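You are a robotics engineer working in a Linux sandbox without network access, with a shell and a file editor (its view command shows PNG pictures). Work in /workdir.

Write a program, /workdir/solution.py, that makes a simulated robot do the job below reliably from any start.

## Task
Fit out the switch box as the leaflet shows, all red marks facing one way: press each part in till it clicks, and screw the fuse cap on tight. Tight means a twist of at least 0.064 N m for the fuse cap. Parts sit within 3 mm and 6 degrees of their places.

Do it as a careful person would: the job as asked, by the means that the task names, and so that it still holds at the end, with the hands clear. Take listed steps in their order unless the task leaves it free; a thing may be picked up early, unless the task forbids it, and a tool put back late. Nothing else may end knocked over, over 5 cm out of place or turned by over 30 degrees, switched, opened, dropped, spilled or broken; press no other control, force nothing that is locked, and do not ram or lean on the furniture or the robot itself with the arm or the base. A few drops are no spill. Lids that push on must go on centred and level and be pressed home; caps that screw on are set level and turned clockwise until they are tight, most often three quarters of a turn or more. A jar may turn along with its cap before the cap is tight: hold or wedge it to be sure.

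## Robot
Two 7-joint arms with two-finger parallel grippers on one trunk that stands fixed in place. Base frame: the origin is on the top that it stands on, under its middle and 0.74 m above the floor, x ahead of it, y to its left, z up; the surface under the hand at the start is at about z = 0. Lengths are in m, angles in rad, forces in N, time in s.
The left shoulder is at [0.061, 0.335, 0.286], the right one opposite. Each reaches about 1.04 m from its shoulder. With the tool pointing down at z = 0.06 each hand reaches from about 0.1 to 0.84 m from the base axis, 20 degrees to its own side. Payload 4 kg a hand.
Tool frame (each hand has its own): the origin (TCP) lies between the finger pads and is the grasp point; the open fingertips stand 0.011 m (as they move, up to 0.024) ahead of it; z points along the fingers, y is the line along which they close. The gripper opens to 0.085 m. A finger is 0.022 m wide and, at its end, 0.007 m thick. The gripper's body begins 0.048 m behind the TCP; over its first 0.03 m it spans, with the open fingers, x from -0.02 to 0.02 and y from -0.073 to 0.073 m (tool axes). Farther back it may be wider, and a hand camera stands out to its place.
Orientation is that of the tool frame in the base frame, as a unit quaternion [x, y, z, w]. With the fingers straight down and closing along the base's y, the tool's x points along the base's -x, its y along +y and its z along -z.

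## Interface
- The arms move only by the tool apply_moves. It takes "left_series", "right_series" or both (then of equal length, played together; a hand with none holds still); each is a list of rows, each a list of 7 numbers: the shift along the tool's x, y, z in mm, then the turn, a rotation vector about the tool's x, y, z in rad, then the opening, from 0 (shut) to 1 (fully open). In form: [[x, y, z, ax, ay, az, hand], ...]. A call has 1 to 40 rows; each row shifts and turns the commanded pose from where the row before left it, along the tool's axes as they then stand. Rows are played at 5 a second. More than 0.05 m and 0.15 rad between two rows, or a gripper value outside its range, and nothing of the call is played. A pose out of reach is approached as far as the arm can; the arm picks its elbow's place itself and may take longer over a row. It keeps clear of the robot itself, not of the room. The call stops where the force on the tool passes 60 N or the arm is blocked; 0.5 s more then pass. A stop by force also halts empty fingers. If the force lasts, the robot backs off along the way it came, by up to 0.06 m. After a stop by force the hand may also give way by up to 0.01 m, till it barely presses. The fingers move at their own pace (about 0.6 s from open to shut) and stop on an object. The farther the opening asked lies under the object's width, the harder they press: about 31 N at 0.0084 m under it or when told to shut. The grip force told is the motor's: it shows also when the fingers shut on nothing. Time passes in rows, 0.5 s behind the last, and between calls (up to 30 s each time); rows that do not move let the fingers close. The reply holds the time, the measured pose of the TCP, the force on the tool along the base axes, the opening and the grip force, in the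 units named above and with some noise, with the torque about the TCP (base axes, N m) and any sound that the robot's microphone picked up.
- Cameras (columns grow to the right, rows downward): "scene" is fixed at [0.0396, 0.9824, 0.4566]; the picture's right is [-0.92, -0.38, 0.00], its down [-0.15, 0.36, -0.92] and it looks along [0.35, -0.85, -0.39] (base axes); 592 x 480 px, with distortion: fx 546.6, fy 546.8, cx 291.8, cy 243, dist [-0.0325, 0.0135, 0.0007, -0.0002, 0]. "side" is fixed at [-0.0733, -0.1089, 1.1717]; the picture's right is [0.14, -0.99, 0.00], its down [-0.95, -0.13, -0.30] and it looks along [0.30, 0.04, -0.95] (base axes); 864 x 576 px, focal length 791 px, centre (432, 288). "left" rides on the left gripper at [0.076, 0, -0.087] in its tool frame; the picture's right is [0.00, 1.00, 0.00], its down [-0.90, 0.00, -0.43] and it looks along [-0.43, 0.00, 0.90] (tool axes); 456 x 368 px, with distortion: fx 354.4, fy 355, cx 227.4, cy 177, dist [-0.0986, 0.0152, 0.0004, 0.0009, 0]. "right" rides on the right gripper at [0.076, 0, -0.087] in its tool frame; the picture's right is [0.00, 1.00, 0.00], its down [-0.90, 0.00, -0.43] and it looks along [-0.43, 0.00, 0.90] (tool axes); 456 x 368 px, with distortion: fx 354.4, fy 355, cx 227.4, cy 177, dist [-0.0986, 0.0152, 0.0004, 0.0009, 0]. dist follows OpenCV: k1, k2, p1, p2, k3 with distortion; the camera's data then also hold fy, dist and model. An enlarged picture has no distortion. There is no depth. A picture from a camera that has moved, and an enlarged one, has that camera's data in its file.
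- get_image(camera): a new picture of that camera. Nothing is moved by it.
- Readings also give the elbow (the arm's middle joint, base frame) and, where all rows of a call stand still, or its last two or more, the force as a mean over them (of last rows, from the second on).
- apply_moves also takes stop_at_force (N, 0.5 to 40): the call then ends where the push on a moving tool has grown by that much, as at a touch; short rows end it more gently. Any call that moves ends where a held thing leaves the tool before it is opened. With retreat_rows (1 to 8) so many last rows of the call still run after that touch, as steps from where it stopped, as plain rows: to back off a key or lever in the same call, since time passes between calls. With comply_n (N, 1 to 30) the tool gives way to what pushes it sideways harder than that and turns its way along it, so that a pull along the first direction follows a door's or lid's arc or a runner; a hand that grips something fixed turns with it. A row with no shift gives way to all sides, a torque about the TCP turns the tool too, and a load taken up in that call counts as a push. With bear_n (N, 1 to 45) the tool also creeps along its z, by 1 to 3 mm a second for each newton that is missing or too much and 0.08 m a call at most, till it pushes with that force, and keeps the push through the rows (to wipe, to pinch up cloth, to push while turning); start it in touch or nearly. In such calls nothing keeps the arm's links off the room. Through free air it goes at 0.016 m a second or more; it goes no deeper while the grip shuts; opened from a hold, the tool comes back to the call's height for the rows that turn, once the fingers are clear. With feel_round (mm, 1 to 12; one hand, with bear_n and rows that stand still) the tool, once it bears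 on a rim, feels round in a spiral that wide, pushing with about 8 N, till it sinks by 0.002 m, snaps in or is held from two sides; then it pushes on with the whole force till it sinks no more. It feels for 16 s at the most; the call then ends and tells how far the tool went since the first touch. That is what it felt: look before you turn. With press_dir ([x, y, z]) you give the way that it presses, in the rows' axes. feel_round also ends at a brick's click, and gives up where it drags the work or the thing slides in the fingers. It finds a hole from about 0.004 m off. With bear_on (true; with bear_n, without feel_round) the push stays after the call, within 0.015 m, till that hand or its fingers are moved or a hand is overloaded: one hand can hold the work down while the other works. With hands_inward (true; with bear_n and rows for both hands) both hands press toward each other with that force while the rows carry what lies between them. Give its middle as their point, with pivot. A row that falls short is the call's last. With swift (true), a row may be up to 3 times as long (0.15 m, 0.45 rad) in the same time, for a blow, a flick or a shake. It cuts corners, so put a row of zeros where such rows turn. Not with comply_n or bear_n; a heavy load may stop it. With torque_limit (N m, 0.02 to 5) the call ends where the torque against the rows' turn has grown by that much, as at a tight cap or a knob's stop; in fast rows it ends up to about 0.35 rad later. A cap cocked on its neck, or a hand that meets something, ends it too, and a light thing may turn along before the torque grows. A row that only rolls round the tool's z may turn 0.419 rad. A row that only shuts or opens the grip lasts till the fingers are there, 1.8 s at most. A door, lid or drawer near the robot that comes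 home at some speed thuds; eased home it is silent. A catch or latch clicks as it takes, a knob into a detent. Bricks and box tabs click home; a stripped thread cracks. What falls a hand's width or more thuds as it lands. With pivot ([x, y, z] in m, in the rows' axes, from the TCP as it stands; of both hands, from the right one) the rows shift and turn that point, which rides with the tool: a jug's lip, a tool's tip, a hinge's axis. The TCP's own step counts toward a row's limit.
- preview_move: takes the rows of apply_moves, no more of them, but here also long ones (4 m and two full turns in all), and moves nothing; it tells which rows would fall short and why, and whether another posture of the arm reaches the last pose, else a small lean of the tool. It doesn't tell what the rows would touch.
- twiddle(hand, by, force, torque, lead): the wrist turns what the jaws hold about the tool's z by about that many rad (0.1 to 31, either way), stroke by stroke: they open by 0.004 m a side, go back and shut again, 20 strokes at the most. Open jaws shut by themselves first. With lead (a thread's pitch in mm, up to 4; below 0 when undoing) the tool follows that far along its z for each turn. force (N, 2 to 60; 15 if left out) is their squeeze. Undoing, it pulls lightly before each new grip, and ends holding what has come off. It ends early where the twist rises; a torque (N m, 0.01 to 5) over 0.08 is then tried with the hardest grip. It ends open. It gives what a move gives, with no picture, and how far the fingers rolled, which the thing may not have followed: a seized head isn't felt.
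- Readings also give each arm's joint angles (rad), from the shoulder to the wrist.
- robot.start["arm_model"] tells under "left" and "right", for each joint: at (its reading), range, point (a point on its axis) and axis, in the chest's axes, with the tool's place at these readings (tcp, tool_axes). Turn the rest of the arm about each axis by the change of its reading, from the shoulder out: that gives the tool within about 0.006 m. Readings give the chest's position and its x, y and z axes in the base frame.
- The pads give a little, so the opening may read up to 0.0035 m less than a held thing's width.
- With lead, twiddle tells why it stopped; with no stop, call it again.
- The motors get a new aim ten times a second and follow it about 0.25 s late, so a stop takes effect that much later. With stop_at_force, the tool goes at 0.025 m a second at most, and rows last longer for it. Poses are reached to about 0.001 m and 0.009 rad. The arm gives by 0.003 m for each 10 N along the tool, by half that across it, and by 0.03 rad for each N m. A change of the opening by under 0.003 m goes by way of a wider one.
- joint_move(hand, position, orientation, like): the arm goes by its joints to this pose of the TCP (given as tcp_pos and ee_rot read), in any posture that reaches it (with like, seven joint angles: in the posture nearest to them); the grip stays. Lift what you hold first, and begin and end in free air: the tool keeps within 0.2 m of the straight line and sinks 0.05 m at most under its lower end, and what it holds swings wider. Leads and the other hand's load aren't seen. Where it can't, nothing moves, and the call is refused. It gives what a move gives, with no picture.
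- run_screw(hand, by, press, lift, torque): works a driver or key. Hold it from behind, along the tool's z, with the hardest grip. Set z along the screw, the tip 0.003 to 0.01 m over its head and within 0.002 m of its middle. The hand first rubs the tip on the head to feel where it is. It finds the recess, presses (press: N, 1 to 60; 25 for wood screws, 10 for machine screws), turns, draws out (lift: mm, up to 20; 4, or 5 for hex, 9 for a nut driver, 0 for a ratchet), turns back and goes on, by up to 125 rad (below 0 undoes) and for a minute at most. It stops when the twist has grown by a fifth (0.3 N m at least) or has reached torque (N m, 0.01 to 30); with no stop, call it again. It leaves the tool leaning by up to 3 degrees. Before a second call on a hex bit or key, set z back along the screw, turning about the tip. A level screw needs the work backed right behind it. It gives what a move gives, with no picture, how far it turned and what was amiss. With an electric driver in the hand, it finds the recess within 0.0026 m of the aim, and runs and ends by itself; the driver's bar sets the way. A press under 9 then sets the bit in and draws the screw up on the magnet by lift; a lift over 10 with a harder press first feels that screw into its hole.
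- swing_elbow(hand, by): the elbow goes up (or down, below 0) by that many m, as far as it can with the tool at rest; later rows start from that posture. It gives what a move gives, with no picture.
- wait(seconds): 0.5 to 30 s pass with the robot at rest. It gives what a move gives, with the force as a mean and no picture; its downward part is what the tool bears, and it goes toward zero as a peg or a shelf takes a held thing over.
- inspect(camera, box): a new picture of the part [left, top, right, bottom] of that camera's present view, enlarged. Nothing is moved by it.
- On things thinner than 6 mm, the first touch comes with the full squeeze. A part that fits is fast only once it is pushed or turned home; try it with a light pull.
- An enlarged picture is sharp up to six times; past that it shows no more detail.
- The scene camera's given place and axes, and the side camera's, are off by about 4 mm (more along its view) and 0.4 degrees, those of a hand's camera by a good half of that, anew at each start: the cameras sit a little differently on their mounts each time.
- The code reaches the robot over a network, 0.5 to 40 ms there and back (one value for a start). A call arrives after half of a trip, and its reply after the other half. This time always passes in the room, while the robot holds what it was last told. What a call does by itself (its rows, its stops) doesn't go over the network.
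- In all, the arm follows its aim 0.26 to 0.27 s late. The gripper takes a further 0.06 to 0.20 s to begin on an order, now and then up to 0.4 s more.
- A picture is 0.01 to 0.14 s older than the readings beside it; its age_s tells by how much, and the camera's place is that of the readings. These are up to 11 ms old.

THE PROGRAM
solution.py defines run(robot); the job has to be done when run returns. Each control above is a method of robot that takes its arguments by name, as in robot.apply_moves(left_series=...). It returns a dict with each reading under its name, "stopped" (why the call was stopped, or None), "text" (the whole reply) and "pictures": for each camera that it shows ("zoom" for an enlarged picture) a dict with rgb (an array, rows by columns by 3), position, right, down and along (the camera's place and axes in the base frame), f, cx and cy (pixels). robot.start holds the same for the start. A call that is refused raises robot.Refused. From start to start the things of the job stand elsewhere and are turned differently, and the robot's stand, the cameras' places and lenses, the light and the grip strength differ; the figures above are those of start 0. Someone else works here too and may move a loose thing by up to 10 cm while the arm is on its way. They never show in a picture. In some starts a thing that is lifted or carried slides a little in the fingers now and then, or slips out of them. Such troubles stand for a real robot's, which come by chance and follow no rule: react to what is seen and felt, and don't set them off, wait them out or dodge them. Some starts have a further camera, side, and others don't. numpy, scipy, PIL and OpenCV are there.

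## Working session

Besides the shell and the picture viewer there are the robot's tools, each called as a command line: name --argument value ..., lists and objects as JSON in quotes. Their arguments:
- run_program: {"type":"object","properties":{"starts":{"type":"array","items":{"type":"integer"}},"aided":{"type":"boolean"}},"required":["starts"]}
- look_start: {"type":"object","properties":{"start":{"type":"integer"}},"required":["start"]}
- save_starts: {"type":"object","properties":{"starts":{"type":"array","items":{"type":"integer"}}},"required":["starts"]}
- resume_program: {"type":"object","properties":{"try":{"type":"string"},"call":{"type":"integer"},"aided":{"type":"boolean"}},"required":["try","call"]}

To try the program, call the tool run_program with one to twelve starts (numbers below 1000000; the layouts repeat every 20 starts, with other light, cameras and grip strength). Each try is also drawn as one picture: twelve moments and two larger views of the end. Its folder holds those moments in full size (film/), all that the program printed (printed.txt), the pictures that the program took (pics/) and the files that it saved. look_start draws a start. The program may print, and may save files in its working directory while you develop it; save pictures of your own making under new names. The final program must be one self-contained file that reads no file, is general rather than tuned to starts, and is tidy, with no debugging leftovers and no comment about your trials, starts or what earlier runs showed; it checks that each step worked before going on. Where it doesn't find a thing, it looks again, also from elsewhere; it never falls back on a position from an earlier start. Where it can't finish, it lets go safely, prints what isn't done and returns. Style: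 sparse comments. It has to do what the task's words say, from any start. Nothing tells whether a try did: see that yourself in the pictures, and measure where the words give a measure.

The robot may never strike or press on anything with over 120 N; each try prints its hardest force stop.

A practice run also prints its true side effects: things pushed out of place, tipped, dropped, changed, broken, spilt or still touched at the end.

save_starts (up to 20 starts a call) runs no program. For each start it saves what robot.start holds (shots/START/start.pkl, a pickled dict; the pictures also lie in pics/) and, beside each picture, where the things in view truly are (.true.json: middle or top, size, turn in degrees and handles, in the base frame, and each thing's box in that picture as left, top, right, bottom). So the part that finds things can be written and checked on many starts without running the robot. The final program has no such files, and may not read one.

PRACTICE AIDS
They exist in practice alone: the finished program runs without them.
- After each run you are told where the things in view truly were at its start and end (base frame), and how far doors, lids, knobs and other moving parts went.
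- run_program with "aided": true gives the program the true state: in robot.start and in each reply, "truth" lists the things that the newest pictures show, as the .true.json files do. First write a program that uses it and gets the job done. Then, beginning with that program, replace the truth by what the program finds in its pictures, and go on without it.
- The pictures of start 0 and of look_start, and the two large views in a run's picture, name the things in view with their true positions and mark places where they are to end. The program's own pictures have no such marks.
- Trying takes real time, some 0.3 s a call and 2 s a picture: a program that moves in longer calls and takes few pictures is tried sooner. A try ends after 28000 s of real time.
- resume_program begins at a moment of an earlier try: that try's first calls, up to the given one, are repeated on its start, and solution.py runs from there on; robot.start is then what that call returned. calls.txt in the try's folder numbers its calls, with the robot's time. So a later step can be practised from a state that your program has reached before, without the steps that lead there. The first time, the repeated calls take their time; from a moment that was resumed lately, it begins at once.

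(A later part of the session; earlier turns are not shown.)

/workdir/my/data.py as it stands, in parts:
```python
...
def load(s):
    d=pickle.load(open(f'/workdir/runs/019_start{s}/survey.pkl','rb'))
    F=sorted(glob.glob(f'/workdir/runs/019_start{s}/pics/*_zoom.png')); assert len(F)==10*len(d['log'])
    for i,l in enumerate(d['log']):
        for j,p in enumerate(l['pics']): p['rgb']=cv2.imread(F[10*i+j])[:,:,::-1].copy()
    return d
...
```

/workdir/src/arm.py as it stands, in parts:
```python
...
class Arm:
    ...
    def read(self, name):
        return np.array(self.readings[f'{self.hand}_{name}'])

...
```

```bash
cd /workdir && cat src/find.py; ls; ls runs 2>/dev/null | tail -30
```

```text
from parts import *

_k = np.arange(120) + 0.5
DIRECTIONS = np.c_[np.sqrt(1 - (1 - _k / 60) ** 2)[:, None] * np.c_[np.cos(2.39996 * _k), np.sin(2.39996 * _k)], 1 - _k / 60]
SPOTS, EDGES, EDGE_WIDTH = 50, 70, 5


def spread(weights, n):
    return np.searchsorted(np.cumsum(weights), (np.arange(n) + 0.5) / n * weights.sum())


def template(shape, k):
    """Rows of point, normal or tangent, paint and weight for the shape as seen from direction k."""
    if k not in shape.templates:
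        eye = shape.middle + 0.5 * DIRECTIONS[k]
        (i, area), j = shape.spots_seen(eye), shape.edges_seen(eye)
        length = shape.length[j] * np.linalg.norm(np.cross(shape.tangent[j], DIRECTIONS[k]), axis=1)
        i, j = i[spread(area, SPOTS)], j[spread(length, EDGES)]
        shape.templates[k] = np.r_[
            np.c_[shape.spot[i], shape.normal[i], shape.paint[i], np.full(SPOTS, area.sum() / SPOTS)],
            np.c_[shape.point[j], shape.tangent[j], np.zeros(EDGES), np.full(EDGES, EDGE_WIDTH * length.sum() / EDGES)]].astype(np.float32)
    return shape.templates[k]


def rate(shape, view, T, blur):
    """Evidence in mm2 for each of the poses T."""
    if len(T) > 5000:
        return np.concatenate([rate(shape, view, some, blur) for some in np.array_split(T, len(T) // 4000 + 1)])
    halvings = int(np.clip(round(np.log2(0.5 * blur * view.f / view.eye[2])), 0, 3))
    maps, shrink = view.evidence()[halvings], 0.5 ** halvings
    C = (inv(view.T) @ T).astype(np.float32)
    bins = np.argmax(-np.einsum('nab,na->nb', C[:, :3, :3], C[:, :3, 3] + C[:, :3, :3] @ shape.middle) @ DIRECTIONS.T, axis=1)
    score = np.zeros(len(T))
    for k in np.unique(bins):
        rows, n = template(shape, k), np.flatnonzero(bins == k)
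        R = C[n, :3, :3]
        P = R @ rows[:, :3].T + C[n, :3, 3:]
        xy = P[:, :2] / np.maximum(P[:, 2:], 0.01)
        t = R @ rows[SPOTS:, 3:6].T
        t = t[:, :2] - xy[:, :, SPOTS:] * t[:, 2:]
        layer = np.c_[8 + rows[:SPOTS, 6].astype(int) + (T[n, 2, :3] @ rows[:SPOTS, 3:6].T < 0.5),
                      (np.arctan2(t[:, 1], t[:, 0]) * (8 / np.pi) + 12.5).astype(int) % 8]
        u, v = (np.clip((xy[:, a] * view.f + view.centre[a] + 0.5) * shrink + 1, 0, maps.shape[1 - a] - 1).astype(int) for a in (0, 1))
        score[n] = (maps[v, u, layer] @ rows[:, 7] - NEUTRAL * rows[:, 7].sum()) / 255
    return score


def distinct(shape, T, score, count):
    x = T[:, :3, 0]
    side = {1: x, 2: 0.5 * (x[:, :, None] * x[:, None]).reshape(-1, 9)}.get(shape.symmetry, x[:, :0])
    key = np.c_[(T[:, :3, :3] @ shape.middle + T[:, :3, 3]) / shape.radius, T[:, :3, 2], side]
    score, kept = score.copy(), []
    while len(kept) < count and score.max() > -np.inf:
        kept.append(np.argmax(score))
        score[np.linalg.norm(key - key[kept[-1]], axis=1) < 0.6] = -np.inf
    return T[kept]


def search(shape, views, T, step, upright, count=6):
    """The best few poses near the given ones, which lie about a step apart."""
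    rng = np.random.default_rng(0)
    score = sum(rate(shape, v, T, step) for v in views)
    T = distinct(shape, T, score, count)
    n = 50 if upright else 150
    while step > 1.2 * MM:
        turn = rng.normal(0, min(step / shape.radius, 0.25) * 0.8, (len(T), n, 3)) * (Z if upright else 1)
        shift = rng.normal(0, step * 0.6, (len(T), n, 3)) * (X + Y)
        turn[:, 0] = shift[:, 0] = 0
        tries = np.repeat(T[:, None], n, 1)
        tries[..., :3, :3] = Rot.from_rotvec(turn.reshape(-1, 3)).as_matrix().reshape(len(T), n, 3, 3) @ T[:, None, :3, :3]
        tries[..., :3, 3] += shift + (T[:, None, :3, :3] - tries[..., :3, :3]) @ shape.middle
        step *= 0.7
        score = sum(rate(shape, v, tries.reshape(-1, 4, 4), step) for v in views).reshape(len(T), n)
        T = tries[np.arange(len(T)), score.argmax(1)]
    order = np.argsort(-score.max(1))
    return T[order], score.max(1)[order]


def turns(shape, step, upright):
    """Orientations that move the shape's far corners by about a step from one to the next."""
    n = int(np.clip(np.pi * shape.radius / step, 12, 40)) // 4 * 4
    if upright:
        return rot(Z, np.arange(max(n // shape.symmetry, 1)) * 2 * np.pi / n)
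    spins = rot(Z, np.arange(12 // shape.symmetry) * np.pi / 6)
    ups = DIRECTIONS[::3] * [1, 1, 1]
    leans = Rot.from_rotvec(unit(np.cross(Z, ups)) * np.arccos(ups[:, 2:])).as_matrix()
    return (leans[:, None] @ spins).reshape(-1, 3, 3)


def resting(shape, R, places):
    """Poses with each orientation, resting at each place."""
    T = np.tile(np.eye(4), (len(R), len(places), 1, 1))
    T[..., :3, :3] = R[:, None]
    T[..., :3, 3] = places - np.c_[(R @ shape.middle)[:, :2], (R[:, 2] @ shape.corners.T).min(1)][:, None]
    return T.reshape(-1, 4, 4)


def verdict(shape, views, T):
    """How well the pictures bear out outline and paint, from 0 to 1; the area seen in mm2; and its share of the whole."""
    edges, length = support(shape, views, T)
    good = total = whole = 0
    for view in views:
        i, area = shape.spots_seen(apply(inv(T), view.eye))
        P = apply(T, shape.spot[i])
        steep = shape.normal[i] @ T[2, :3] < 0.5
        area = area * np.where(steep, 0.5, 1)
        whole, area = whole + area.sum(), area * view.shows(P)
        good, total = good + LIKENESS[view.pick(view.colour, P), shape.paint[i] + steep] @ area, total + area.sum()
    return (edges + good / max(total, 1)) / 2, total + EDGE_WIDTH * length, total / max(whole, 1)


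CELL = 0.004
GROUND = np.dstack(np.meshgrid(np.arange(-0.2, 1, CELL), np.arange(-1.1, 1.1, CELL), 0, indexing='ij')).reshape(300, -1, 3)
FLAT = (0.01, 0.01, 1e-4, 1e-4, 1e-4, 0.1)
BOX_SEEN = 0.45


def chart(views, paint, z=0):
    """For each view and ground cell: 1 where that paint shows at height z, -1 where another does, else 0."""
    return np.array([v.pick(np.where(LIKENESS[v.colour, PAINT[paint]] > 0.5, 1, -1) * v.open, GROUND + z * Z) for v in views])


def patches(mask, least):
    mask = cv2.morphologyEx(np.uint8(mask), cv2.MORPH_OPEN, np.ones((3, 3)))
    _, label, stats, _ = cv2.connectedComponentsWithStats(mask)
    return [GROUND[label == k] for k in 1 + np.argsort(-stats[1:, 4]) if stats[k, 4] * CELL ** 2 > least]


def find_table(views):
    top = (chart(views, 'wood') > 0).any(0) | (chart(views, 'blue') > 0).any(0)
    cells = patches(top, 0)[0][:, :2]
    return np.percentile(cells, [0.1, 99.9], axis=0), top


def find_leaflet(views, table, top):
    inside = ((GROUND[..., :2] > table[0]) & (GROUND[..., :2] < table[1])).all(2)
    vote = np.where(top, -2, (chart(views, 'white') > 0).any(0) * inside).astype(np.float32)
    behind, ahead = (cv2.boxFilter(vote, -1, (round(0.42 / CELL), 10), anchor=(52, k)) for k in (0, 9))
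    T = pose(rot(Z, -np.pi / 2), GROUND.reshape(-1, 3)[np.argmax(behind - 0.2 * np.maximum(ahead, -1))])
    return refine(SHAPES['leaflet'], views, T, (0.01, 0.02, 1e-4, 1e-4, 1e-4, 0.03), (12, 8, 5, 3))


def find_trays(views):
    for cells in patches(chart(views, 'blue', 0.014).sum(0) > 0, 0.04):
        centre, size, angle = cv2.minAreaRect(np.float32(cells[:, :2]))
        R = rot(Z, np.radians(angle + 90 * (size[0] > size[1])))
        yield refine(SHAPES['tray'], views, pose(R, [*centre, 0]), FLAT, (3, 2))


def find_box(shape, views, places):
    T = search(shape, views, resting(shape, turns(shape, 0.02, True), places), 0.02, True)[0][0]
    T = [refine(shape, views, T @ pose(R), FLAT, (5, 3, 2, 1)) for R in rot(Z, np.array([0, np.pi]))]
    return max(T, key=lambda T: verdict(shape, views, T)[0])
my
pics
runs
shots
solution.py
src
start0
019_start21
019_start22
019_start23
019_start25
019_start27
019_start31
019_start33
019_start35
019_start37
019_start38
019_start39
020_start4
020_start9
021_start0
021_start4
021_start5
021_start9
022_start40
022_start41
022_start42
022_start43
022_start44
022_start45
022_start46
022_start47
022_start48
022_start49
023_start43
024_start43
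025_start43
```

```bash
cd /workdir && for s in 40 41 42 43 44 45 46 47 48 49; do echo "== $s"; grep -E "TROUBLE|REFUSED|CRASH|DOUBT|FOUND BOX|STAGE" runs/022_start$s/log.txt | cut -c1-150 | awk '{k=$3$4$5$6; if (k!=p) print; p=k}' | head -14; done
```

```text
== 40
== 41
 448  822.0 TROUBLE the adaptor did not go in
== 42
 173  376.6 TROUBLE no clear way
 522 1102.6 plan STAGE right cost 1.4 lean 16 goal [ 440. -100.    0.]
 541 1150.1 TROUBLE no clear way
1289 2690.6 TROUBLE no fuse was found
1356 2845.9 TROUBLE no clear way
1440 3030.3 REFUSED joint_move it found no way there; nothing moved
1440 3030.3 TROUBLE joint_move refused: it found no way there; nothing moved
1463 3094.0 TROUBLE no clear way
1797 3872.3 TROUBLE no fuse was found
1889 4078.3 REFUSED joint_move it found no way there; nothing moved
1889 4078.3 TROUBLE joint_move refused: it found no way there; nothing moved
1891 4080.8 REFUSED joint_move it found no way there; nothing moved
1891 4080.8 TROUBLE joint_move refused: it found no way there; nothing moved
1891 4080.8 TROUBLE no clear way
== 43
  88  191.3 TROUBLE no clear way
 532  828.4 plan STAGE right cost 0.8 lean 8 goal [240.  40.   0.]
== 44
 125  260.8 DOUBT [319.7 356.5  20.5]
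 125  260.8 TROUBLE the pilot lamp was not in the grip
 249  422.1 plan STAGE left cost 2.3 lean 30 goal [440. -20.   0.]
== 45
 394  601.9 TROUBLE the fuse did not go in
 418  674.9 TROUBLE no clear way
 493  851.5 plan STAGE None
 493  851.5 DOUBT [271.5  65.7   2.6]
 493  851.5 TROUBLE no way to grip the fuse
 512  894.7 plan STAGE None
 520  922.1 DOUBT [271.2  65.    4.1]
 520  922.1 TROUBLE no way to grip the fuse
 526  943.2 plan STAGE None
 526  943.2 DOUBT [271.7  65.5   2.4]
 526  943.2 TROUBLE no way to grip the fuse
 532  963.5 plan STAGE None
 537  987.4 DOUBT [272.   65.2   3.5]
 537  987.4 TROUBLE no way to grip the fuse
== 46
 272  473.2 DOUBT [ 58.6 200.7  15. ]
 272  473.2 TROUBLE the two-pin socket was not in the grip
== 47
 114  239.5 plan STAGE left cost 1.8 lean 16 goal [220.  60.   0.]
 461  816.3 TROUBLE no clear way
== 48
 175  319.3 DOUBT [391.5 211.8  24.5]
 175  319.3 TROUBLE the fan regulator was not in the grip
 202  347.6 DOUBT [ 363.7 -127.    75.6]
 247  413.3 plan STAGE None
 247  413.3 plan STAGE right cost 3.6 lean 105 goal [445.5 -14.5  22.5]
 254  440.0 plan STAGE None
 254  440.0 plan STAGE right cost 3.7 lean 105 goal [445.5 -14.5  22.5]
 271  479.5 plan STAGE left cost 3.5 lean 60 goal [420. 180.   4.]
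 430  764.0 plan STAGE right cost 2.9 lean 60 goal [420. 180.   4.]
 440  787.7 TROUBLE no clear way
 440  787.7 TROUBLE too many tries
 440  787.7 TROUBLE no clear way
== 49
```

```bash
cd /workdir && cat my/held.py my/t20.py my/replay.py my/truth.py; ls my
```

```text
import sys,re,numpy as np
for run in sys.argv[1:]:
    kind=None;n=0
    for l in open(f'runs/{run}/log.txt'):
        if '== ' in l: kind=l.split('== ')[1].strip()
        if ' held ' in l and 'stay' in l:
            n+=1
            v=[np.array(x.split(),float) for x in re.findall(r'\[([^\]]*)\]',l)]
            t=re.search(r' t(\d+)',l)
            if np.abs(v[0]).max()>0.1 or np.abs(v[1]).max()>0.3 or len(v)>4 and np.abs(v[4]).max()>1.6: print(run[-2:],kind,l.strip()[:170])
    print(run,n)
# planner alone, on true poses
import sys,time
from data import *
from job import *
BIG=pickle.load(open('/workdir/my/big.pkl','rb'))
class R: pass
def mkjob(s):
    r=R(); r.start=pickle.load(open(f'/workdir/shots/{s%20}/start.pkl','rb'))
    job=Job(r); room=job.room; room.table,found=BIG[s]
    room.things+=[Thing(k,T) for k,T in found if k!='box']
    for k,T,t in things(s):
        if t['tilt']>0:
            Rm=rot(Z,np.radians(t['yaw']))@rot(Y if k=='narrow switch' else X,np.radians(t['tilt'])*(-1 if s==37 else 1)); T=pose(Rm,np.array(t['centre'])-Rm@SHAPES[k].middle)
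        room.things.append(Thing(k,T))
    if not room.of('fuse'): room.things.append(Thing('fuse',room.of('rack')[0].T@pose(p=np.array(RACK_PLACES[0][1])*MM)))
    room.box=room.of('box')[0]; room.choose_homes(); return job
if __name__=='__main__':
  for s in map(int,sys.argv[1:]) if sys.argv[1:] else SETS:
    job=mkjob(s); room=job.room; out=[]; t0=time.time()
    for kind,seat,entry in STEPS:
        seat=np.array(seat)*MM
        if not room.of(kind): out.append(f'{kind}: none'); continue
        part=room.of(kind)[0]
        for rep in range(4):
            plan=job.planner.transfer(part,*job.goals(kind,seat),True)
            d=lambda p:f"{p[0].hand[0]} c{p[3]:.1f} lean{np.degrees(np.arccos(-p[1][2,2])):.0f} tilt{np.degrees(np.arccos(min(1,-(part.T@p[1])[2,2]))):.0f}"
            if plan: 
                room.active=plan[0]
                if plan[3]>1.8 or rep or not part.upright: out.append(f'{kind}: '+d(plan))
                break
            st=job.planner.transfer(part,*job.planner.stages(part,np.eye(3)[None]),False)
            if not st: st=job.planner.transfer(part,*job.planner.stages(part,rot(np.array([X,-X,Y,-Y]),np.pi/2)),False); out.append('side')
            if not st: out.append(f'{kind}: NOWAY {part.middle}'); break
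            out.append(f'{kind} {part.middle[:2].round(2)} STAGE {d(st)} {st[2][:2,3].round(2)}'); part.T=st[2]; room.active=st[0]
        room.things.remove(part); sh=part.shape
        room.box.shape=Shape(room.box.shape.solids+[(p+seat/MM,c) for p,c in sh.solids],room.box.shape.marks+[(p+seat/MM,c) for p,c in sh.marks],2)
    print(s%20,round(time.time()-t0),'s homes',[a.home[0][:2,3].round(2).tolist() for a in room.arms],'\n   ','\n    '.join(out),flush=True)
# replay.py RUN [from-call]: runs the present source against a recorded try, up to the first call that differs
import sys,pickle,subprocess,cv2,numpy as np,glob,os
class Diverged(BaseException): pass
class Replay:
    replay=True
    class Refused(Exception): pass
    def __init__(s,run,loose=False,stop=None):
        s.dir=f'/workdir/runs/{run}'; s.start,s.calls=pickle.load(open(s.dir+'/rec.pkl','rb')); s.files=sorted(glob.glob(s.dir+'/pics/*_zoom.png'),key=lambda f:int(f.split('/')[-1].split('_')[0])); s.k=0; s.i=0; s.loose=loose; s.stop=stop
    def __getattr__(s,name):
        def call(**k):
            if s.i>=len(s.calls) or s.i==s.stop: raise Diverged('end')
            n,kk,r=s.calls[s.i]; s.i+=1
            if n!=name or (name=='joint_move' and np.abs(np.subtract(k['position'],kk['position'])).max()>0.02): raise Diverged(f'call {s.i}: {name} vs {n}')
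            if isinstance(r,str): raise s.Refused(r)
            r=dict(r)
            if name=='inspect':
                p=r['pictures']['zoom']; rgb=cv2.imread(s.files[s.k])[:,:,::-1].copy(); s.k+=1; assert int(rgb.sum())==p['rgb']; r['pictures']={'zoom':dict(p,rgb=rgb)}
            return r
        return call
def program(path=None):
    if not path: path=f'/tmp/dev_{os.getpid()}.py'; subprocess.run(['/workdir/my/mk.sh','dev',path])
    g={'__name__':'sol'}; exec(compile(open(path).read(),path,'exec'),g); return g
def until(run,stop,g=None):
    "replays up to call `stop`; gives the program's globals and the job"
    g=g or program(); jobs=[]; g['wrap'](g['Job'],'__init__',lambda s,r:jobs.append(s))
    try: g['run'](Replay(run,stop=stop))
    except Diverged as e: print('stopped:',e)
    return g,jobs[0]
if __name__=='__main__':
    g,job=until(sys.argv[1],int(sys.argv[3]) if sys.argv[3:] else None)
    print('\n'.join(l for l in g['LOG'] if int(l[:4])>=int((sys.argv+[0])[2])))
import json,pickle
def truth(s):
    d=pickle.load(open(f'/workdir/shots/{s}/start.pkl','rb'))
    T={}
    for c in d['pictures']:
        for t in json.load(open(f'/workdir/shots/{s}/pics/000_{c}.true.json'))['things']:
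            T[(t['name'],tuple(t['centre']))]=t
    return [T[k] for k in sorted(T)]
a.txt
b.txt
big.pkl
colours.pkl
data.py
dev.py
devtail.py
exp1.py
exp10.py
exp11.py
exp12.py
exp13.py
exp2.py
exp3.py
exp4.py
exp5.py
exp6.py
exp7.py
exp8.py
exp9.py
explib.py
explib2.py
heard.py
held.py
m1.png
m2.png
maps.py
mk.sh
mont.py
mounts.pkl
rec.py
replay.py
src_v0
src_v1
src_v2
src_v3
t1.py
t10.py
t11.py
t12.py
t13.py
t2.py
t20.py
t21.py
t3.py
t30.py
t31.py
t32.py
t33.py
t4.py
t5.py
t6.py
t7.py
t8.py
t9.py
truth.py
```

```bash
cd /workdir && sed -n '/^ 19[0-9] /,/^ 275 /p' runs/022_start48/log.txt | cut -c1-190 | head -70; echo ....; sed -n '/^ 42[0-9] /,$p' runs/022_start48/log.txt | cut -c1-190 | head -30
```

```text
 192  336.5    apply l {'stop_at_force': 5} [414.  126.6  46.9] F [0.4, -0.5, 0.8] gap 0.0655 
 194  339.3 pick True gap 35.0
 195  340.1    joint r  [ 200.2 -548.9  325.1] F [-0.2, 0.1, 0.3] gap 0.0523 stopped (left hand): the held thing left the tool; the commanded pose is now the measured one
 198  344.6 held [11.8 -0.  -2.6] [-0. 29. -0.] fit 0.31 0.42 0.43 stay [0.2 0.  0.5] [ 0.  -0.5  0. ] true [-372.8   68.6   65.4] t152
 199  344.6 box [ 0.1  0.1 -0.1] [ 0.  -0.  -0.1] sup 0.80 1365
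 201  347.6 held [ 4.6  0.  -9.9] [ 0.  20.7 -0. ] fit 0.29 0.59 0.60 stay [ 0.2 -0.   0.1] [-0.  -0.7 -0. ] true [-353.4   66.9   76.5] t152
 202  347.6 box [-0.4 -0.2 -0. ] [ 0.   0.  -0.2] sup 0.64 1054
 202  347.6 TROUBLE the fan regulator cannot be fitted as it is held
 202  347.6 DOUBT [ 363.7 -127.    75.6]
 203  349.0 == fan regulator
 204  350.7 visit left [ 448. -112.    0.] 0.34
 206  350.7 see knob mid [ 475.7 -188.7    8.3] yaw -43.1 tilt 0.0 fit 0.23 v1 
 207  350.7 see fuse cap mid [ 519.9 -205.5   13.4] yaw -27.6 tilt 87.8 fit 0.42 v1 
 208  356.1 visit left [200. -92.   0.] 0.34
 210  356.1 see fuse holder mid [ 270.6 -193.1   18. ] yaw 0.4 tilt 0.0 fit 0.47 v1 
 211  356.1 see fan regulator mid [ 216.7 -150.3   35.5] yaw -85.7 tilt 61.4 fit 0.34 v1 
 212  361.5 visit left [476.  -8.   0.] 0.34
 214  361.5 see knob mid [ 485.  -152.6    8.2] yaw -132.6 tilt 0.0 fit 0.06 v1 
 215  361.5 see adaptor mid [ 516.7 -156.4   28.5] yaw 129.8 tilt 77.8 fit 0.33 v1 
 216  366.5 visit left [400. 248.   0.] 0.34
 218  366.5 see fuse cap mid [542.3 315.7  15.1] yaw 105.3 tilt 91.3 fit 0.41 v1 
 219  366.5 see narrow switch mid [542.5 156.8  28.4] yaw 179.7 tilt 107.3 fit 0.43 v1 
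 220  366.5 see narrow switch mid [541.9 245.6  27.8] yaw 1.2 tilt 136.4 fit 0.35 v1 
 221  372.1 visit left [536. 180.   0.] 0.34
 223  372.1 see narrow switch mid [523.9 257.   24.6] yaw 15.9 tilt 148.0 fit 0.37 v1 
 224  377.8 visit left [ 212. -284.    0.] 0.34
 226  377.8 see fuse holder mid [ 294.1 -204.6   18. ] yaw 89.0 tilt 0.0 fit 0.42 v1 
 227  377.8 see knob mid [ 229.5 -236.1   12.3] yaw -86.1 tilt 0.0 fit 0.16 v1 
 228  377.8 see fuse cap mid [ 222.6 -247.7   14.5] yaw -16.6 tilt 57.9 fit 0.33 v1 
 229  382.7 visit left [ 468. -208.    0.] 0.34
 233  394.3 visit right [ 636. -392.    0.] 0.34
 235  394.3 see fuse cap mid [ 501.7 -537.6   14.5] yaw -1.1 tilt 92.1 fit 0.29 v1 
 236  397.0 visit right [ 536. -368.    0.] 0.34
 238  397.0 see fuse cap mid [ 541.7 -458.5   10. ] yaw -11.6 tilt 0.0 fit 0.24 v1 
 239  397.0 see fuse cap mid [ 540.6 -483.7   15.1] yaw -135.4 tilt 100.7 fit 0.24 v1 
 241  404.1 visit right [400. 244.   0.] 0.34
 243  404.1 see fan regulator mid [410.7 234.4  21.2] yaw -146.4 tilt 149.8 fit 0.88 v1 
 244  404.1 see knob mid [289.8 411.1   8.3] yaw -3.8 tilt 0.0 fit 0.03 v1 
 245  413.3 visit right [410.7 234.4  21.2] 0.25
 246  413.3 see fan regulator mid [411.1 233.9  23.3] yaw -147.4 tilt 151.8 fit 0.91 v1 
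 246  413.3 see fan regulator mid [411.2 234.   23.4] yaw -147.4 tilt 151.8 fit 0.87 v2 SURE
 246  413.3 examined fan regulator -> [-0.6 -2.4 -1.7] [-2.1  1.2  0.5]
 247  413.3 plan direct None
 247  413.3 plan STAGE None
 247  413.3 plan STAGE right cost 3.6 lean 105 goal [445.5 -14.5  22.5]
 252  436.2 see fan regulator mid [410.5 235.   21.1] yaw 33.1 tilt 150.5 fit 0.90 v1 
 252  436.2 see fan regulator mid [411.3 233.6  22.5] yaw 33.3 tilt 151.9 fit 0.86 v3 SURE
 252  436.2 examined fan regulator -> [0.6 0.1 1. ] [ -2.    0.  179.9]
 253  436.2 pick False gap 85.4
 254  440.0 == fan regulator
 254  440.0 plan direct None
 254  440.0 plan STAGE None
 254  440.0 plan STAGE right cost 3.7 lean 105 goal [445.5 -14.5  22.5]
 257  453.5 see fan regulator mid [410.5 234.6  21.3] yaw -147.0 tilt 149.6 fit 0.89 v1 
 257  453.5 see fan regulator mid [411.2 233.5  22.3] yaw 33.4 tilt 151.7 fit 0.88 v3 SURE
 257  453.5 examined fan regulator -> [-0.3 -0.1  0.2] [-0.2  0.6  0.1]
 261  461.6    apply r {'stop_at_force': 5} [418.8 222.3  30. ] F [0.6, 0.2, -0.4] gap 0.0572 
 263  464.1 pick True gap 49.1
 266  470.9 held [ 0. -0.  0.] [ 0.  0. -0.] fit 0.68 0.68 0.68 stay [-0.2  1.2 -0. ] [0.3 0.  0. ] true [-0.2 -0.5 -1.2] t90
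 268  476.1    apply r {'stop_at_force': 2.5} [459.7  -0.8  38.9] F [-0.6, 0.6, 0.9] gap 0.0491 stopped in row 13 (right hand): the force on the tool changed by as much as was asked; the com
 271  479.5 == fan regulator
 271  479.5 plan direct None
 271  479.5 plan STAGE left cost 3.5 lean 60 goal [420. 180.   4.]
 276  491.7 see fan regulator mid [457.1  -3.6  23.5] yaw 135.5 tilt 84.0 fit 0.90 v1 
 276  491.7 examined fan regulator -> [-0.4 -1.5 -3.7] [-6.   0.5  0.3]
 277  491.7 pick False gap 85.2
 278  494.0 == fan regulator
 280  499.2 visit right [ 248. -520.    0.] 0.34
 282  499.2 see fuse cap mid [ 293.2 -542.9   15.7] yaw -22.0 tilt 109.1 fit 0.31 v1 
 283  499.2 see fuse cap mid [ 224.2 -503.9   15.8] yaw 172.4 tilt 118.5 fit 0.24 v1 
....
 421  752.8 see fan regulator mid [ 564.6 -553.1   31.4] yaw 144.6 tilt 60.8 fit 0.29 v1 
 422  752.8 see knob mid [ 497.6 -538.9   16.7] yaw -7.9 tilt 117.3 fit 0.34 v1 
 423  752.8 see fuse cap mid [ 456.8 -535.4   14.5] yaw -13.0 tilt 110.4 fit 0.31 v1 
 424  752.8 see fan regulator mid [ 539.5 -570.8   33.3] yaw -49.9 tilt 61.6 fit 0.30 v1 
 425  752.8 see adaptor mid [ 566.2 -586.8   30.9] yaw -141.1 tilt 27.8 fit 0.18 v1 
 426  752.8 see fuse cap mid [ 376.8 -534.6   14.5] yaw -7.8 tilt 107.6 fit 0.28 v1 
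 427  752.8 see fuse cap mid [ 324.4 -521.5   13.6] yaw 4.4 tilt 74.7 fit 0.26 v1 
 428  764.0 visit right [453.1  -5.   24.7] 0.25
 429  764.0 see fan regulator mid [457.2  -3.5  21. ] yaw 135.5 tilt 81.7 fit 0.92 v1 
 429  764.0 see fan regulator mid [457.5  -3.8  22.1] yaw 135.6 tilt 81.8 fit 0.86 v2 SURE
 429  764.0 examined wide switch -> [-2.4 -3.2  0. ] [0.1 0.2 1.5]
 430  764.0 seek ['fuse'] 12 parts
 430  764.0 plan direct None
 430  764.0 plan STAGE right cost 2.9 lean 60 goal [420. 180.   4.]
 434  775.8 see fan regulator mid [458.   -3.5  22.5] yaw 135.2 tilt 82.7 fit 0.90 v1 
 434  775.8 see fan regulator mid [457.6  -3.8  21.8] yaw 135.5 tilt 81.8 fit 0.88 v3 SURE
 434  775.8 examined fan regulator -> [-0.1 -0.3 -0. ] [-0.  0. -1.]
 438  785.0    apply r {'stop_at_force': 5} [465.2   4.6  37.6] F [0.6, -1.4, 0.2] gap 0.0688 
 440  787.7 pick True gap 48.7
 440  787.7 TROUBLE no clear way
 440  787.7 TROUBLE no clear way
 440  787.7 TROUBLE no clear way
 440  787.7 TROUBLE no clear way
 440  787.7 TROUBLE no clear way
 440  787.7 TROUBLE no clear way
 440  787.7 TROUBLE no clear way
 440  787.7 TROUBLE too many tries
 440  787.7 TROUBLE no clear way
 440  787.7 end cpu 186 rss 987
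```

```bash
cd /workdir && cat > my/ways.py <<'E'
# ways.py: joint angles at each "no clear way" of a run
import sys,pickle,re,numpy as np
np.set_printoptions(precision=2,suppress=True,linewidth=200)
for run in sys.argv[1:]:
    start,calls=pickle.load(open(f'runs/{run}/rec.pkl','rb'))
    L=open(f'runs/{run}/log.txt').read().split('\n')
    seen=set()
    for i,l in enumerate(L):
        if 'no clear way' in l:
            n=int(l[:4])
            if n in seen: continue
            seen.add(n)
            r=next(c[2] for c in calls[:n][::-1] if isinstance(c[2],dict) and 'left_tcp_pos' in c[2])
            print(run,n,L[i-1][:110]); 
            for h in ('left','right'): print('    ',h,np.array(r[h+'_tcp_pos']),np.array(r[h+'_joint angles']))
    print([l[:330] for l in L if ' table ' in l][0])
E
python3 my/ways.py 022_start42 022_start43 022_start45 022_start47 022_start48; python3 - <<'E'
import pickle,numpy as np
s=pickle.load(open('/workdir/shots/0/start.pkl','rb'))
print(np.array(s['arm_model']['left']['range']))
E
```

```text
022_start42 173  172  376.6 visit left [636. 544.   0.] 0.34
     left [0.57 0.56 0.22] [-0.44  0.66 -0.01  1.2   0.    1.28 -2.45]
     right [ 0.26 -0.5   0.33] [-0.63 -0.12  0.07  1.91  0.01  1.35 -0.01]
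022_start42 296  295  652.9 visit right [452.  12.   0.] 0.34
     left [0.24 0.52 0.33] [-0.71 -0.12  0.09  1.91  0.01  1.35 -0.01]
     right [ 0.39 -0.02  0.22] [ 0.7   0.41 -0.06  1.62  0.02  1.11  2.9 ]
022_start42 541  540 1150.1 visit left [224. 564.   0.] 0.34
     left [0.3  0.56 0.22] [-0.74  0.16  0.05  1.99 -0.01  0.99  0.79]
     right [ 0.26 -0.5   0.33] [-0.66 -0.11  0.04  1.9   0.01  1.35 -0.  ]
022_start42 542  541 1150.1 TROUBLE no clear way
     left [0.24 0.52 0.33] [-0.72 -0.12  0.07  1.91  0.01  1.35 -0.01]
     right [ 0.26 -0.5   0.33] [-0.66 -0.11  0.04  1.9   0.01  1.35 -0.  ]
022_start42 560  559 1193.7 visit right [ -44. -372.    0.] 0.34
     left [0.24 0.52 0.33] [-0.75 -0.11  0.04  1.9   0.01  1.35 -0.01]
     right [-0.04 -0.44  0.22] [-2.22 -0.28  0.07  2.39  0.02  1.04  0.7 ]
022_start42 713  711 1485.3 visit left [656. 256.   0.] 0.34
     left [0.24 0.52 0.33] [-0.75 -0.12  0.05  1.91  0.    1.35 -0.  ]
     right [ 0.26 -0.5   0.33] [-0.67 -0.11  0.02  1.9   0.01  1.35  0.  ]
022_start42 911  909 1878.1 visit left [ 36. 412.   0.] 0.34
     left [0.24 0.52 0.33] [-0.83 -0.11 -0.03  1.9  -0.    1.35  0.01]
     right [ 0.26 -0.5   0.33] [-0.61 -0.12  0.09  1.91  0.01  1.35 -0.01]
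022_start42 965  964 1993.4 == wide switch
     left [0.24 0.52 0.33] [-0.78 -0.11  0.02  1.9  -0.    1.35  0.01]
     right [ 0.26 -0.5   0.33] [-0.6  -0.12  0.09  1.91  0.01  1.35 -0.01]
022_start42 966  965 1998.5 TROUBLE no clear way
     left [0.24 0.52 0.33] [-0.78 -0.11  0.02  1.9  -0.    1.35  0.01]
     right [ 0.26 -0.5   0.33] [-0.6  -0.12  0.09  1.91  0.01  1.35 -0.01]
022_start42 1139 1138 2334.4 visit right [ -28. -312.    0.] 0.34
     left [0.24 0.52 0.33] [-0.76 -0.11  0.04  1.9   0.    1.35  0.  ]
     right [-0.08 -0.26  0.22] [ 2.58 -0.28 -0.07  2.38 -0.02  1.04 -0.29]
022_start42 1167 1166 2408.9 visit right [  16. -520.    0.] 0.34
     left [0.24 0.52 0.33] [-0.77 -0.12  0.03  1.91  0.    1.35 -0.  ]
     right [-0.06 -0.52  0.22] [-2.11 -0.09  0.01  2.25  0.    0.98 -1.02]
022_start42 1356 1355 2845.9 visit right [-36.  72.   0.] 0.34
     left [0.24 0.52 0.33] [-0.79 -0.11  0.01  1.9   0.    1.35  0.  ]
     right [-0.07  0.13  0.22] [ 1.82  0.48 -0.04  1.51  0.02  1.15  0.23]
022_start42 1360 1359 2856.9 visit right [-52. -44.   0.] 0.34
     left [0.24 0.52 0.33] [-0.79 -0.11  0.01  1.9   0.    1.35  0.  ]
     right [-0.07 -0.11  0.22] [ 2.   -0.01 -0.1   2.18 -0.01  0.98  2.36]
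022_start42 1366 1364 2872.8 visit right [ 672. -260.    0.] 0.34
     left [0.24 0.52 0.33] [-0.79 -0.11  0.01  1.9   0.    1.35  0.  ]
     right [ 0.26 -0.5   0.33] [-0.64 -0.11  0.06  1.9   0.    1.35  0.  ]
022_start42 1376 1376 2899.8 see fuse mid [ 482.5 -265.1    6. ] yaw -3.4 tilt 80.7 fit 0.44 v1 
     left [0.24 0.52 0.33] [-0.83 -0.11 -0.03  1.9  -0.    1.35  0.01]
     right [ 0.55 -0.27  0.22] [ 0.12  0.5  -0.    1.48  0.    1.16 -0.65]
022_start42 1437 1435 3022.5 visit left [284. 536.   0.] 0.34
     left [0.32 0.47 0.22] [-0.52  0.09 -0.01  2.08  0.01  0.97  1.55]
     right [ 0.26 -0.5   0.33] [-0.6  -0.12  0.09  1.91  0.01  1.35 -0.01]
022_start42 1463 1462 3094.0 visit right [-48.  64.   0.] 0.34
     left [0.24 0.52 0.33] [-0.77 -0.11  0.03  1.9   0.    1.35  0.  ]
     right [-0.08  0.12  0.22] [ 1.84  0.47 -0.06  1.52  0.03  1.14  0.19]
022_start42 1553 1552 3275.9 visit left [276. 536.   0.] 0.34
     left [0.21 0.5  0.22] [-0.72 -0.07  0.12  2.24  0.01  0.98 -2.83]
     right [ 0.26 -0.5   0.33] [-0.65 -0.11  0.05  1.9   0.    1.35 -0.  ]
022_start42 1566 1565 3318.7 visit left [428. 332.   0.] 0.34
     left [0.48 0.38 0.22] [-0.13  0.36 -0.01  1.71  0.    1.07 -0.67]
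     right [ 0.26 -0.5   0.33] [-0.69 -0.11  0.01  1.9   0.    1.35  0.01]
022_start42 1586 1585 3375.9 visit right [ 672. -284.    0.] 0.34
     left [0.24 0.52 0.33] [-0.74 -0.11  0.06  1.9   0.01  1.35  0.  ]
     right [ 0.6  -0.36  0.3 ] [-0.04  0.56  0.04  1.12 -0.02  1.46 -2.28]
022_start42 1664 1663 3573.1 visit right [ -60. -368.    0.] 0.34
     left [0.24 0.52 0.33] [-0.77 -0.11  0.03  1.9   0.01  1.35 -0.  ]
     right [-0.06 -0.44  0.22] [-2.31 -0.26  0.08  2.37  0.02  1.03  0.8 ]
022_start42 1794 1793 3864.2 visit right [ 656. -596.    0.] 0.34
     left [0.24 0.52 0.33] [-0.78 -0.11  0.02  1.9   0.    1.35 -0.  ]
     right [ 0.58 -0.52  0.3 ] [-0.35  0.61  0.01  1.04 -0.01  1.49  2.72]
022_start42 1891 1891 4080.8 TROUBLE joint_move refused: it found no way there; nothing moved
     left [0.08 0.03 0.33] [ 1.33 -0.01 -0.16  1.81  0.    1.34  1.13]
     right [ 0.26 -0.5   0.33] [-0.66 -0.11  0.04  1.91  0.01  1.35 -0.01]
  41  103.9 table [-104. -644.  696.  624.] | leaflet [487.5  -4.7   0. ] yaw -89.8 tilt 0.0 | box [303.7  23.4   0. ] yaw -177.0 tilt 0.0 | tray [322.4 289.6  -0.1] yaw 89.8 tilt 0.0 | tray [ 323.3 -320.2   -0.1] yaw 90.0 tilt 0.0 | rack [ 321.4 -321.5    4. ] yaw -90.1 tilt 0.0
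022_start43 88   88  191.3 see two-pin socket mid [ 707.9 -566.9   38.5] yaw -142.1 tilt 95.5 fit 0.33 v1 
     left [0.24 0.52 0.33] [-0.75 -0.11  0.05  1.9   0.    1.35  0.  ]
     right [ 0.62 -0.46  0.22] [-0.25  0.71 -0.04  1.1   0.03  1.33  2.57]
  40  107.6 table [ -52. -596.  740.  672.] | leaflet [543.   39.1   0. ] yaw -90.2 tilt 0.0 | box [397.8  41.2  -0.3] yaw -91.3 tilt 0.0 | tray [358.1 325.5  -0.1] yaw 90.1 tilt 0.0 | tray [ 370.1 -269.6   -0.1] yaw 89.9 tilt 0.0 | rack [ 371.2 -271.8    3.8] yaw -89.8 tilt 0.0
022_start45 418  416  669.5 visit left [-12. 376.   0.] 0.34
     left [0.22 0.53 0.33] [-0.96 -0.11 -0.05  1.9   0.    1.35  0.01]
     right [ 0.3  -0.43  0.33] [-0.31 -0.12  0.09  1.91  0.01  1.35 -0.01]
022_start45 430  429  714.7 visit right [516.  20.   0.] 0.34
     left [0.22 0.53 0.33] [-0.96 -0.11 -0.05  1.9   0.    1.35  0.01]
     right [ 0.46 -0.02  0.22] [ 0.68  0.54  0.02  1.42 -0.01  1.19  3.  ]
  40   98.4 table [ -56.  -600.   744.7  672. ] | leaflet [533.5  35.1   0. ] yaw -90.1 tilt 0.0 | box [407.8  57.4  -0. ] yaw -86.7 tilt 0.0 | tray [338.  384.4  -0.1] yaw 90.1 tilt 0.0 | tray [ 353.9 -263.7   -0. ] yaw 93.4 tilt 0.0 | rack [ 354.9 -265.6    4. ] yaw -86.5 tilt 0.0
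022_start47 461  459  810.8 visit left [140. 724.   0.] 0.34
     left [0.13 0.58 0.33] [-1.42 -0.11 -0.09  1.9  -0.02  1.35  0.03]
     right [ 0.32 -0.36  0.33] [-0.02 -0.11  0.07  1.9   0.01  1.35 -0.01]
022_start47 462  461  816.3 TROUBLE no clear way
     left [0.13 0.58 0.33] [-1.33 -0.11 -0.02  1.9  -0.01  1.35  0.01]
     right [ 0.32 -0.36  0.33] [-0.02 -0.11  0.07  1.9   0.01  1.35 -0.01]
022_start47 481  479  873.9 visit left [-28. 744.   0.] 0.34
     left [0.13 0.58 0.33] [-1.31 -0.12 -0.01  1.91  0.    1.35  0.  ]
     right [ 0.32 -0.36  0.33] [-0.07 -0.11  0.03  1.9   0.01  1.35 -0.  ]
  40  103.9 table [ -56. -496.  744.  772.] | leaflet [532.9 137.3   0. ] yaw -89.9 tilt 0.0 | box [369.3 120.   -0.1] yaw 13.6 tilt 0.0 | tray [370.5 440.2  -0.1] yaw 89.9 tilt 0.0 | tray [ 338.1 -173.9   -0.1] yaw 90.5 tilt 0.0 | rack [ 336.  -175.9    4.1] yaw -89.3 tilt 0.0
022_start48 440  440  787.7 pick True gap 48.7
     left [0.3  0.43 0.33] [-0.31 -0.11  0.09  1.9   0.01  1.35 -0.01]
     right [0.47 0.   0.16] [ 0.7   0.93 -0.02  0.92  0.04  1.67  0.08]
  40  109.2 table [ -52.  -696.8  744.   572. ] | leaflet [535.3 -68.4  -0. ] yaw -88.8 tilt 0.0 | box [317.9 -77.9  -0.1] yaw -86.5 tilt 0.0 | tray [371.9 240.2  -0.1] yaw 89.8 tilt 0.0 | tray [ 373.4 -365.3    0.1] yaw 89.7 tilt 0.0 | rack [ 371.5 -372.3    4.1] yaw -90.0 tilt 0.0
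[[-3.05433  3.05433]
 [-2.19911  2.19911]
 [-3.05433  3.05433]
 [ 0.03491  2.53073]
 [-3.05433  3.05433]
 [-2.04204  2.04204]
 [-3.05433  3.05433]]
```

```bash
cd /workdir && grep -h -E "twidd|torque_limit" runs/022_start4[0-9]/log.txt | cut -c1-330 | head -24; python3 - <<'E'
import pickle
s,c=pickle.load(open('/workdir/runs/022_start44/rec.pkl','rb'))
for n,k,r in c:
    if n=='twiddle': print({a:b for a,b in r.items() if a not in('text','truth') and not a.startswith(('left','right','chest'))}); print(r['text'][:300]); print(r['text'][-500:] if 'truth' not in r['text'] else [l for l in r['text'].split('\n') if not l.startswith(('left','right','chest','truth'))])
E
```

```text
 441  744.3    apply r {'bear_n': 4, 'torque_limit': 0.15} [313.6  33.5  88.6] F [-1.4, 0.3, 3.8] gap 0.022 
 444  780.3    twidd r  [313.3  33.1  87.5] F [1.3, 0.0, 0.3] gap 0.0328 fingers rolled: 6.301 / strokes: 3
 445  806.2    twidd r  [313.5  33.7  86.5] F [-0.2, 0.2, -0.2] gap 0.0328 fingers rolled: 3.351 / strokes: 3 / stopped: the twist at the wrist rose to the torque asked for
 399  614.1    apply r {'bear_n': 4, 'torque_limit': 0.15} [357.8 137.6  88.6] F [3.0, 1.4, 1.3] gap 0.022 
 402  649.2    twidd r  [357.7 136.9  86.6] F [-0.3, 0.6, -0.6] gap 0.0329 fingers rolled: 6.301 / strokes: 3
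 403  675.7    twidd r  [357.8 137.2  86.1] F [0.9, 0.3, -0.2] gap 0.0331 fingers rolled: 3.159 / strokes: 3 / stopped: the twist at the wrist rose to the torque asked for
 569  885.0    apply r {'bear_n': 4, 'torque_limit': 0.15} [357.3 102.4  88.5] F [-2.0, -1.2, 4.2] gap 0.0221 
 572  920.6    twidd r  [358.1 104.2  87.4] F [0.1, 0.4, 0.0] gap 0.0331 fingers rolled: 6.301 / strokes: 3
 573  946.6    twidd r  [357.3 104.2  86.5] F [0.8, 0.0, -0.2] gap 0.0331 fingers rolled: 3.159 / strokes: 3 / stopped: the twist at the wrist rose to the torque asked for
 480  800.5    apply l {'bear_n': 4, 'torque_limit': 0.15} [301.1 -44.5  95.3] F [-1.2, -0.2, 5.9] gap 0.0209 
 483  836.7    twidd l  [302.9 -45.7  93.8] F [0.8, 0.6, 0.5] gap 0.032 fingers rolled: 6.301 / strokes: 3
 484  862.4    twidd l  [302.  -45.8  93.5] F [0.3, -0.6, 0.6] gap 0.032 fingers rolled: 2.88 / strokes: 3 / stopped: the twist at the wrist rose to the torque asked for
 462  799.0    apply l {'bear_n': 4, 'torque_limit': 0.15} [218.6 -62.3  96.2] F [-2.6, 2.4, 2.1] gap 0.0212 
 465  835.0    twidd l  [219.1 -63.1  93.9] F [0.2, 0.2, -0.5] gap 0.0317 fingers rolled: 6.301 / strokes: 3
 466  861.1    twidd l  [218.9 -62.3  93.8] F [-0.2, -0.2, 1.1] gap 0.0317 fingers rolled: 3.351 / strokes: 3 / stopped: the twist at the wrist rose to the torque asked for
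 436  698.9    apply r {'bear_n': 4, 'torque_limit': 0.15} [319.2  64.4  88.4] F [-1.5, -3.4, 3.2] gap 0.0215 
 439  734.8    twidd r  [319.2  63.3  86.9] F [0.4, -0.5, 0.3] gap 0.0325 fingers rolled: 6.301 / strokes: 3
 440  761.7    twidd r  [318.8  64.6  86.7] F [-0.4, -0.1, -0.6] gap 0.0325 fingers rolled: 3.334 / strokes: 3 / stopped: the twist at the wrist rose to the torque asked for
 439  653.5    apply r {'bear_n': 4, 'torque_limit': 0.15} [210.5 117.6  88.4] F [1.6, -1.2, 6.2] gap 0.0217 
 442  688.8    twidd r  [210.7 118.1  87.9] F [0.6, -0.6, -0.1] gap 0.0328 fingers rolled: 6.301 / strokes: 3
 443  715.1    twidd r  [210.2 118.2  87.3] F [0.4, 1.2, -0.1] gap 0.0335 fingers rolled: 3.159 / strokes: 3 / stopped: the twist at the wrist rose to the torque asked for
{'stopped': None, 't': 836.7, 'fingers rolled': 6.301, 'strokes': 3, 'pictures': {}}
t: 836.7
left_tcp_pos: [0.3029, -0.0457, 0.0938]
left_ee_rot: [0.319, 0.948, 0.003, -0.004]
left_contact_force: [0.8, 0.6, 0.5]
left_mean force: [0.08, -0.15, 0.33]
left_ft_torque: [-0.03, 0.0, 0.01]
left_finger_gap: 0.032
left_grasp_force: 0.1
left_joint angles: [0.487, 0.763, -0.806, 1.775, 0.677,

right_tcp_pos: [0.2883, -0.4546, 0.3256]
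right_ee_rot: [0.969, -0.249, 0.002, 0.001]
right_contact_force: [1.5, -0.2, -0.1]
right_mean force: [-0.28, -0.02, -0.14]
right_ft_torque: [-0.02, 0.02, -0.04]
right_finger_gap: 0.037
right_grasp_force: 0.1
right_joint angles: [-0.431, -0.115, 0.063, 1.908, 0.009, 1.347, -0.012]
right_elbow: [0.0144, -0.3153, 0.7048]
chest position: [-0.0001, 0.0001, 0.2858]
chest axes: [[1.0, 0.0, 0.0], [0.0, 1.0, 0.0], [0.0, 0.0, 1.0]]
fingers rolled: 6.301
strokes: 3
{'stopped': 'the twist at the wrist rose to the torque asked for', 't': 862.4, 'fingers rolled': 2.88, 'strokes': 3, 'pictures': {}}
t: 862.4
left_tcp_pos: [0.302, -0.0458, 0.0935]
left_ee_rot: [-0.071, 0.997, 0.004, -0.001]
left_contact_force: [0.3, -0.6, 0.6]
left_mean force: [-0.06, -0.05, 0.01]
left_ft_torque: [0.0, 0.01, -0.02]
left_finger_gap: 0.032
left_grasp_force: 0.0
left_joint angles: [0.578, 0.702, -0.648, 1.782, 0.54
969, -0.249, 0.002, 0.001]
right_contact_force: [0.5, -0.2, 0.0]
right_mean force: [-0.05, -0.07, -0.07]
right_ft_torque: [-0.01, -0.01, 0.01]
right_finger_gap: 0.037
right_grasp_force: 0.0
right_joint angles: [-0.431, -0.115, 0.063, 1.908, 0.009, 1.347, -0.012]
right_elbow: [0.0144, -0.3153, 0.7048]
chest position: [-0.0001, 0.0001, 0.2858]
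chest axes: [[1.0, 0.0, 0.0], [0.0, 1.0, 0.0], [0.0, 0.0, 1.0]]
fingers rolled: 2.88
strokes: 3
stopped: the twist at the wrist rose to the torque asked for
```

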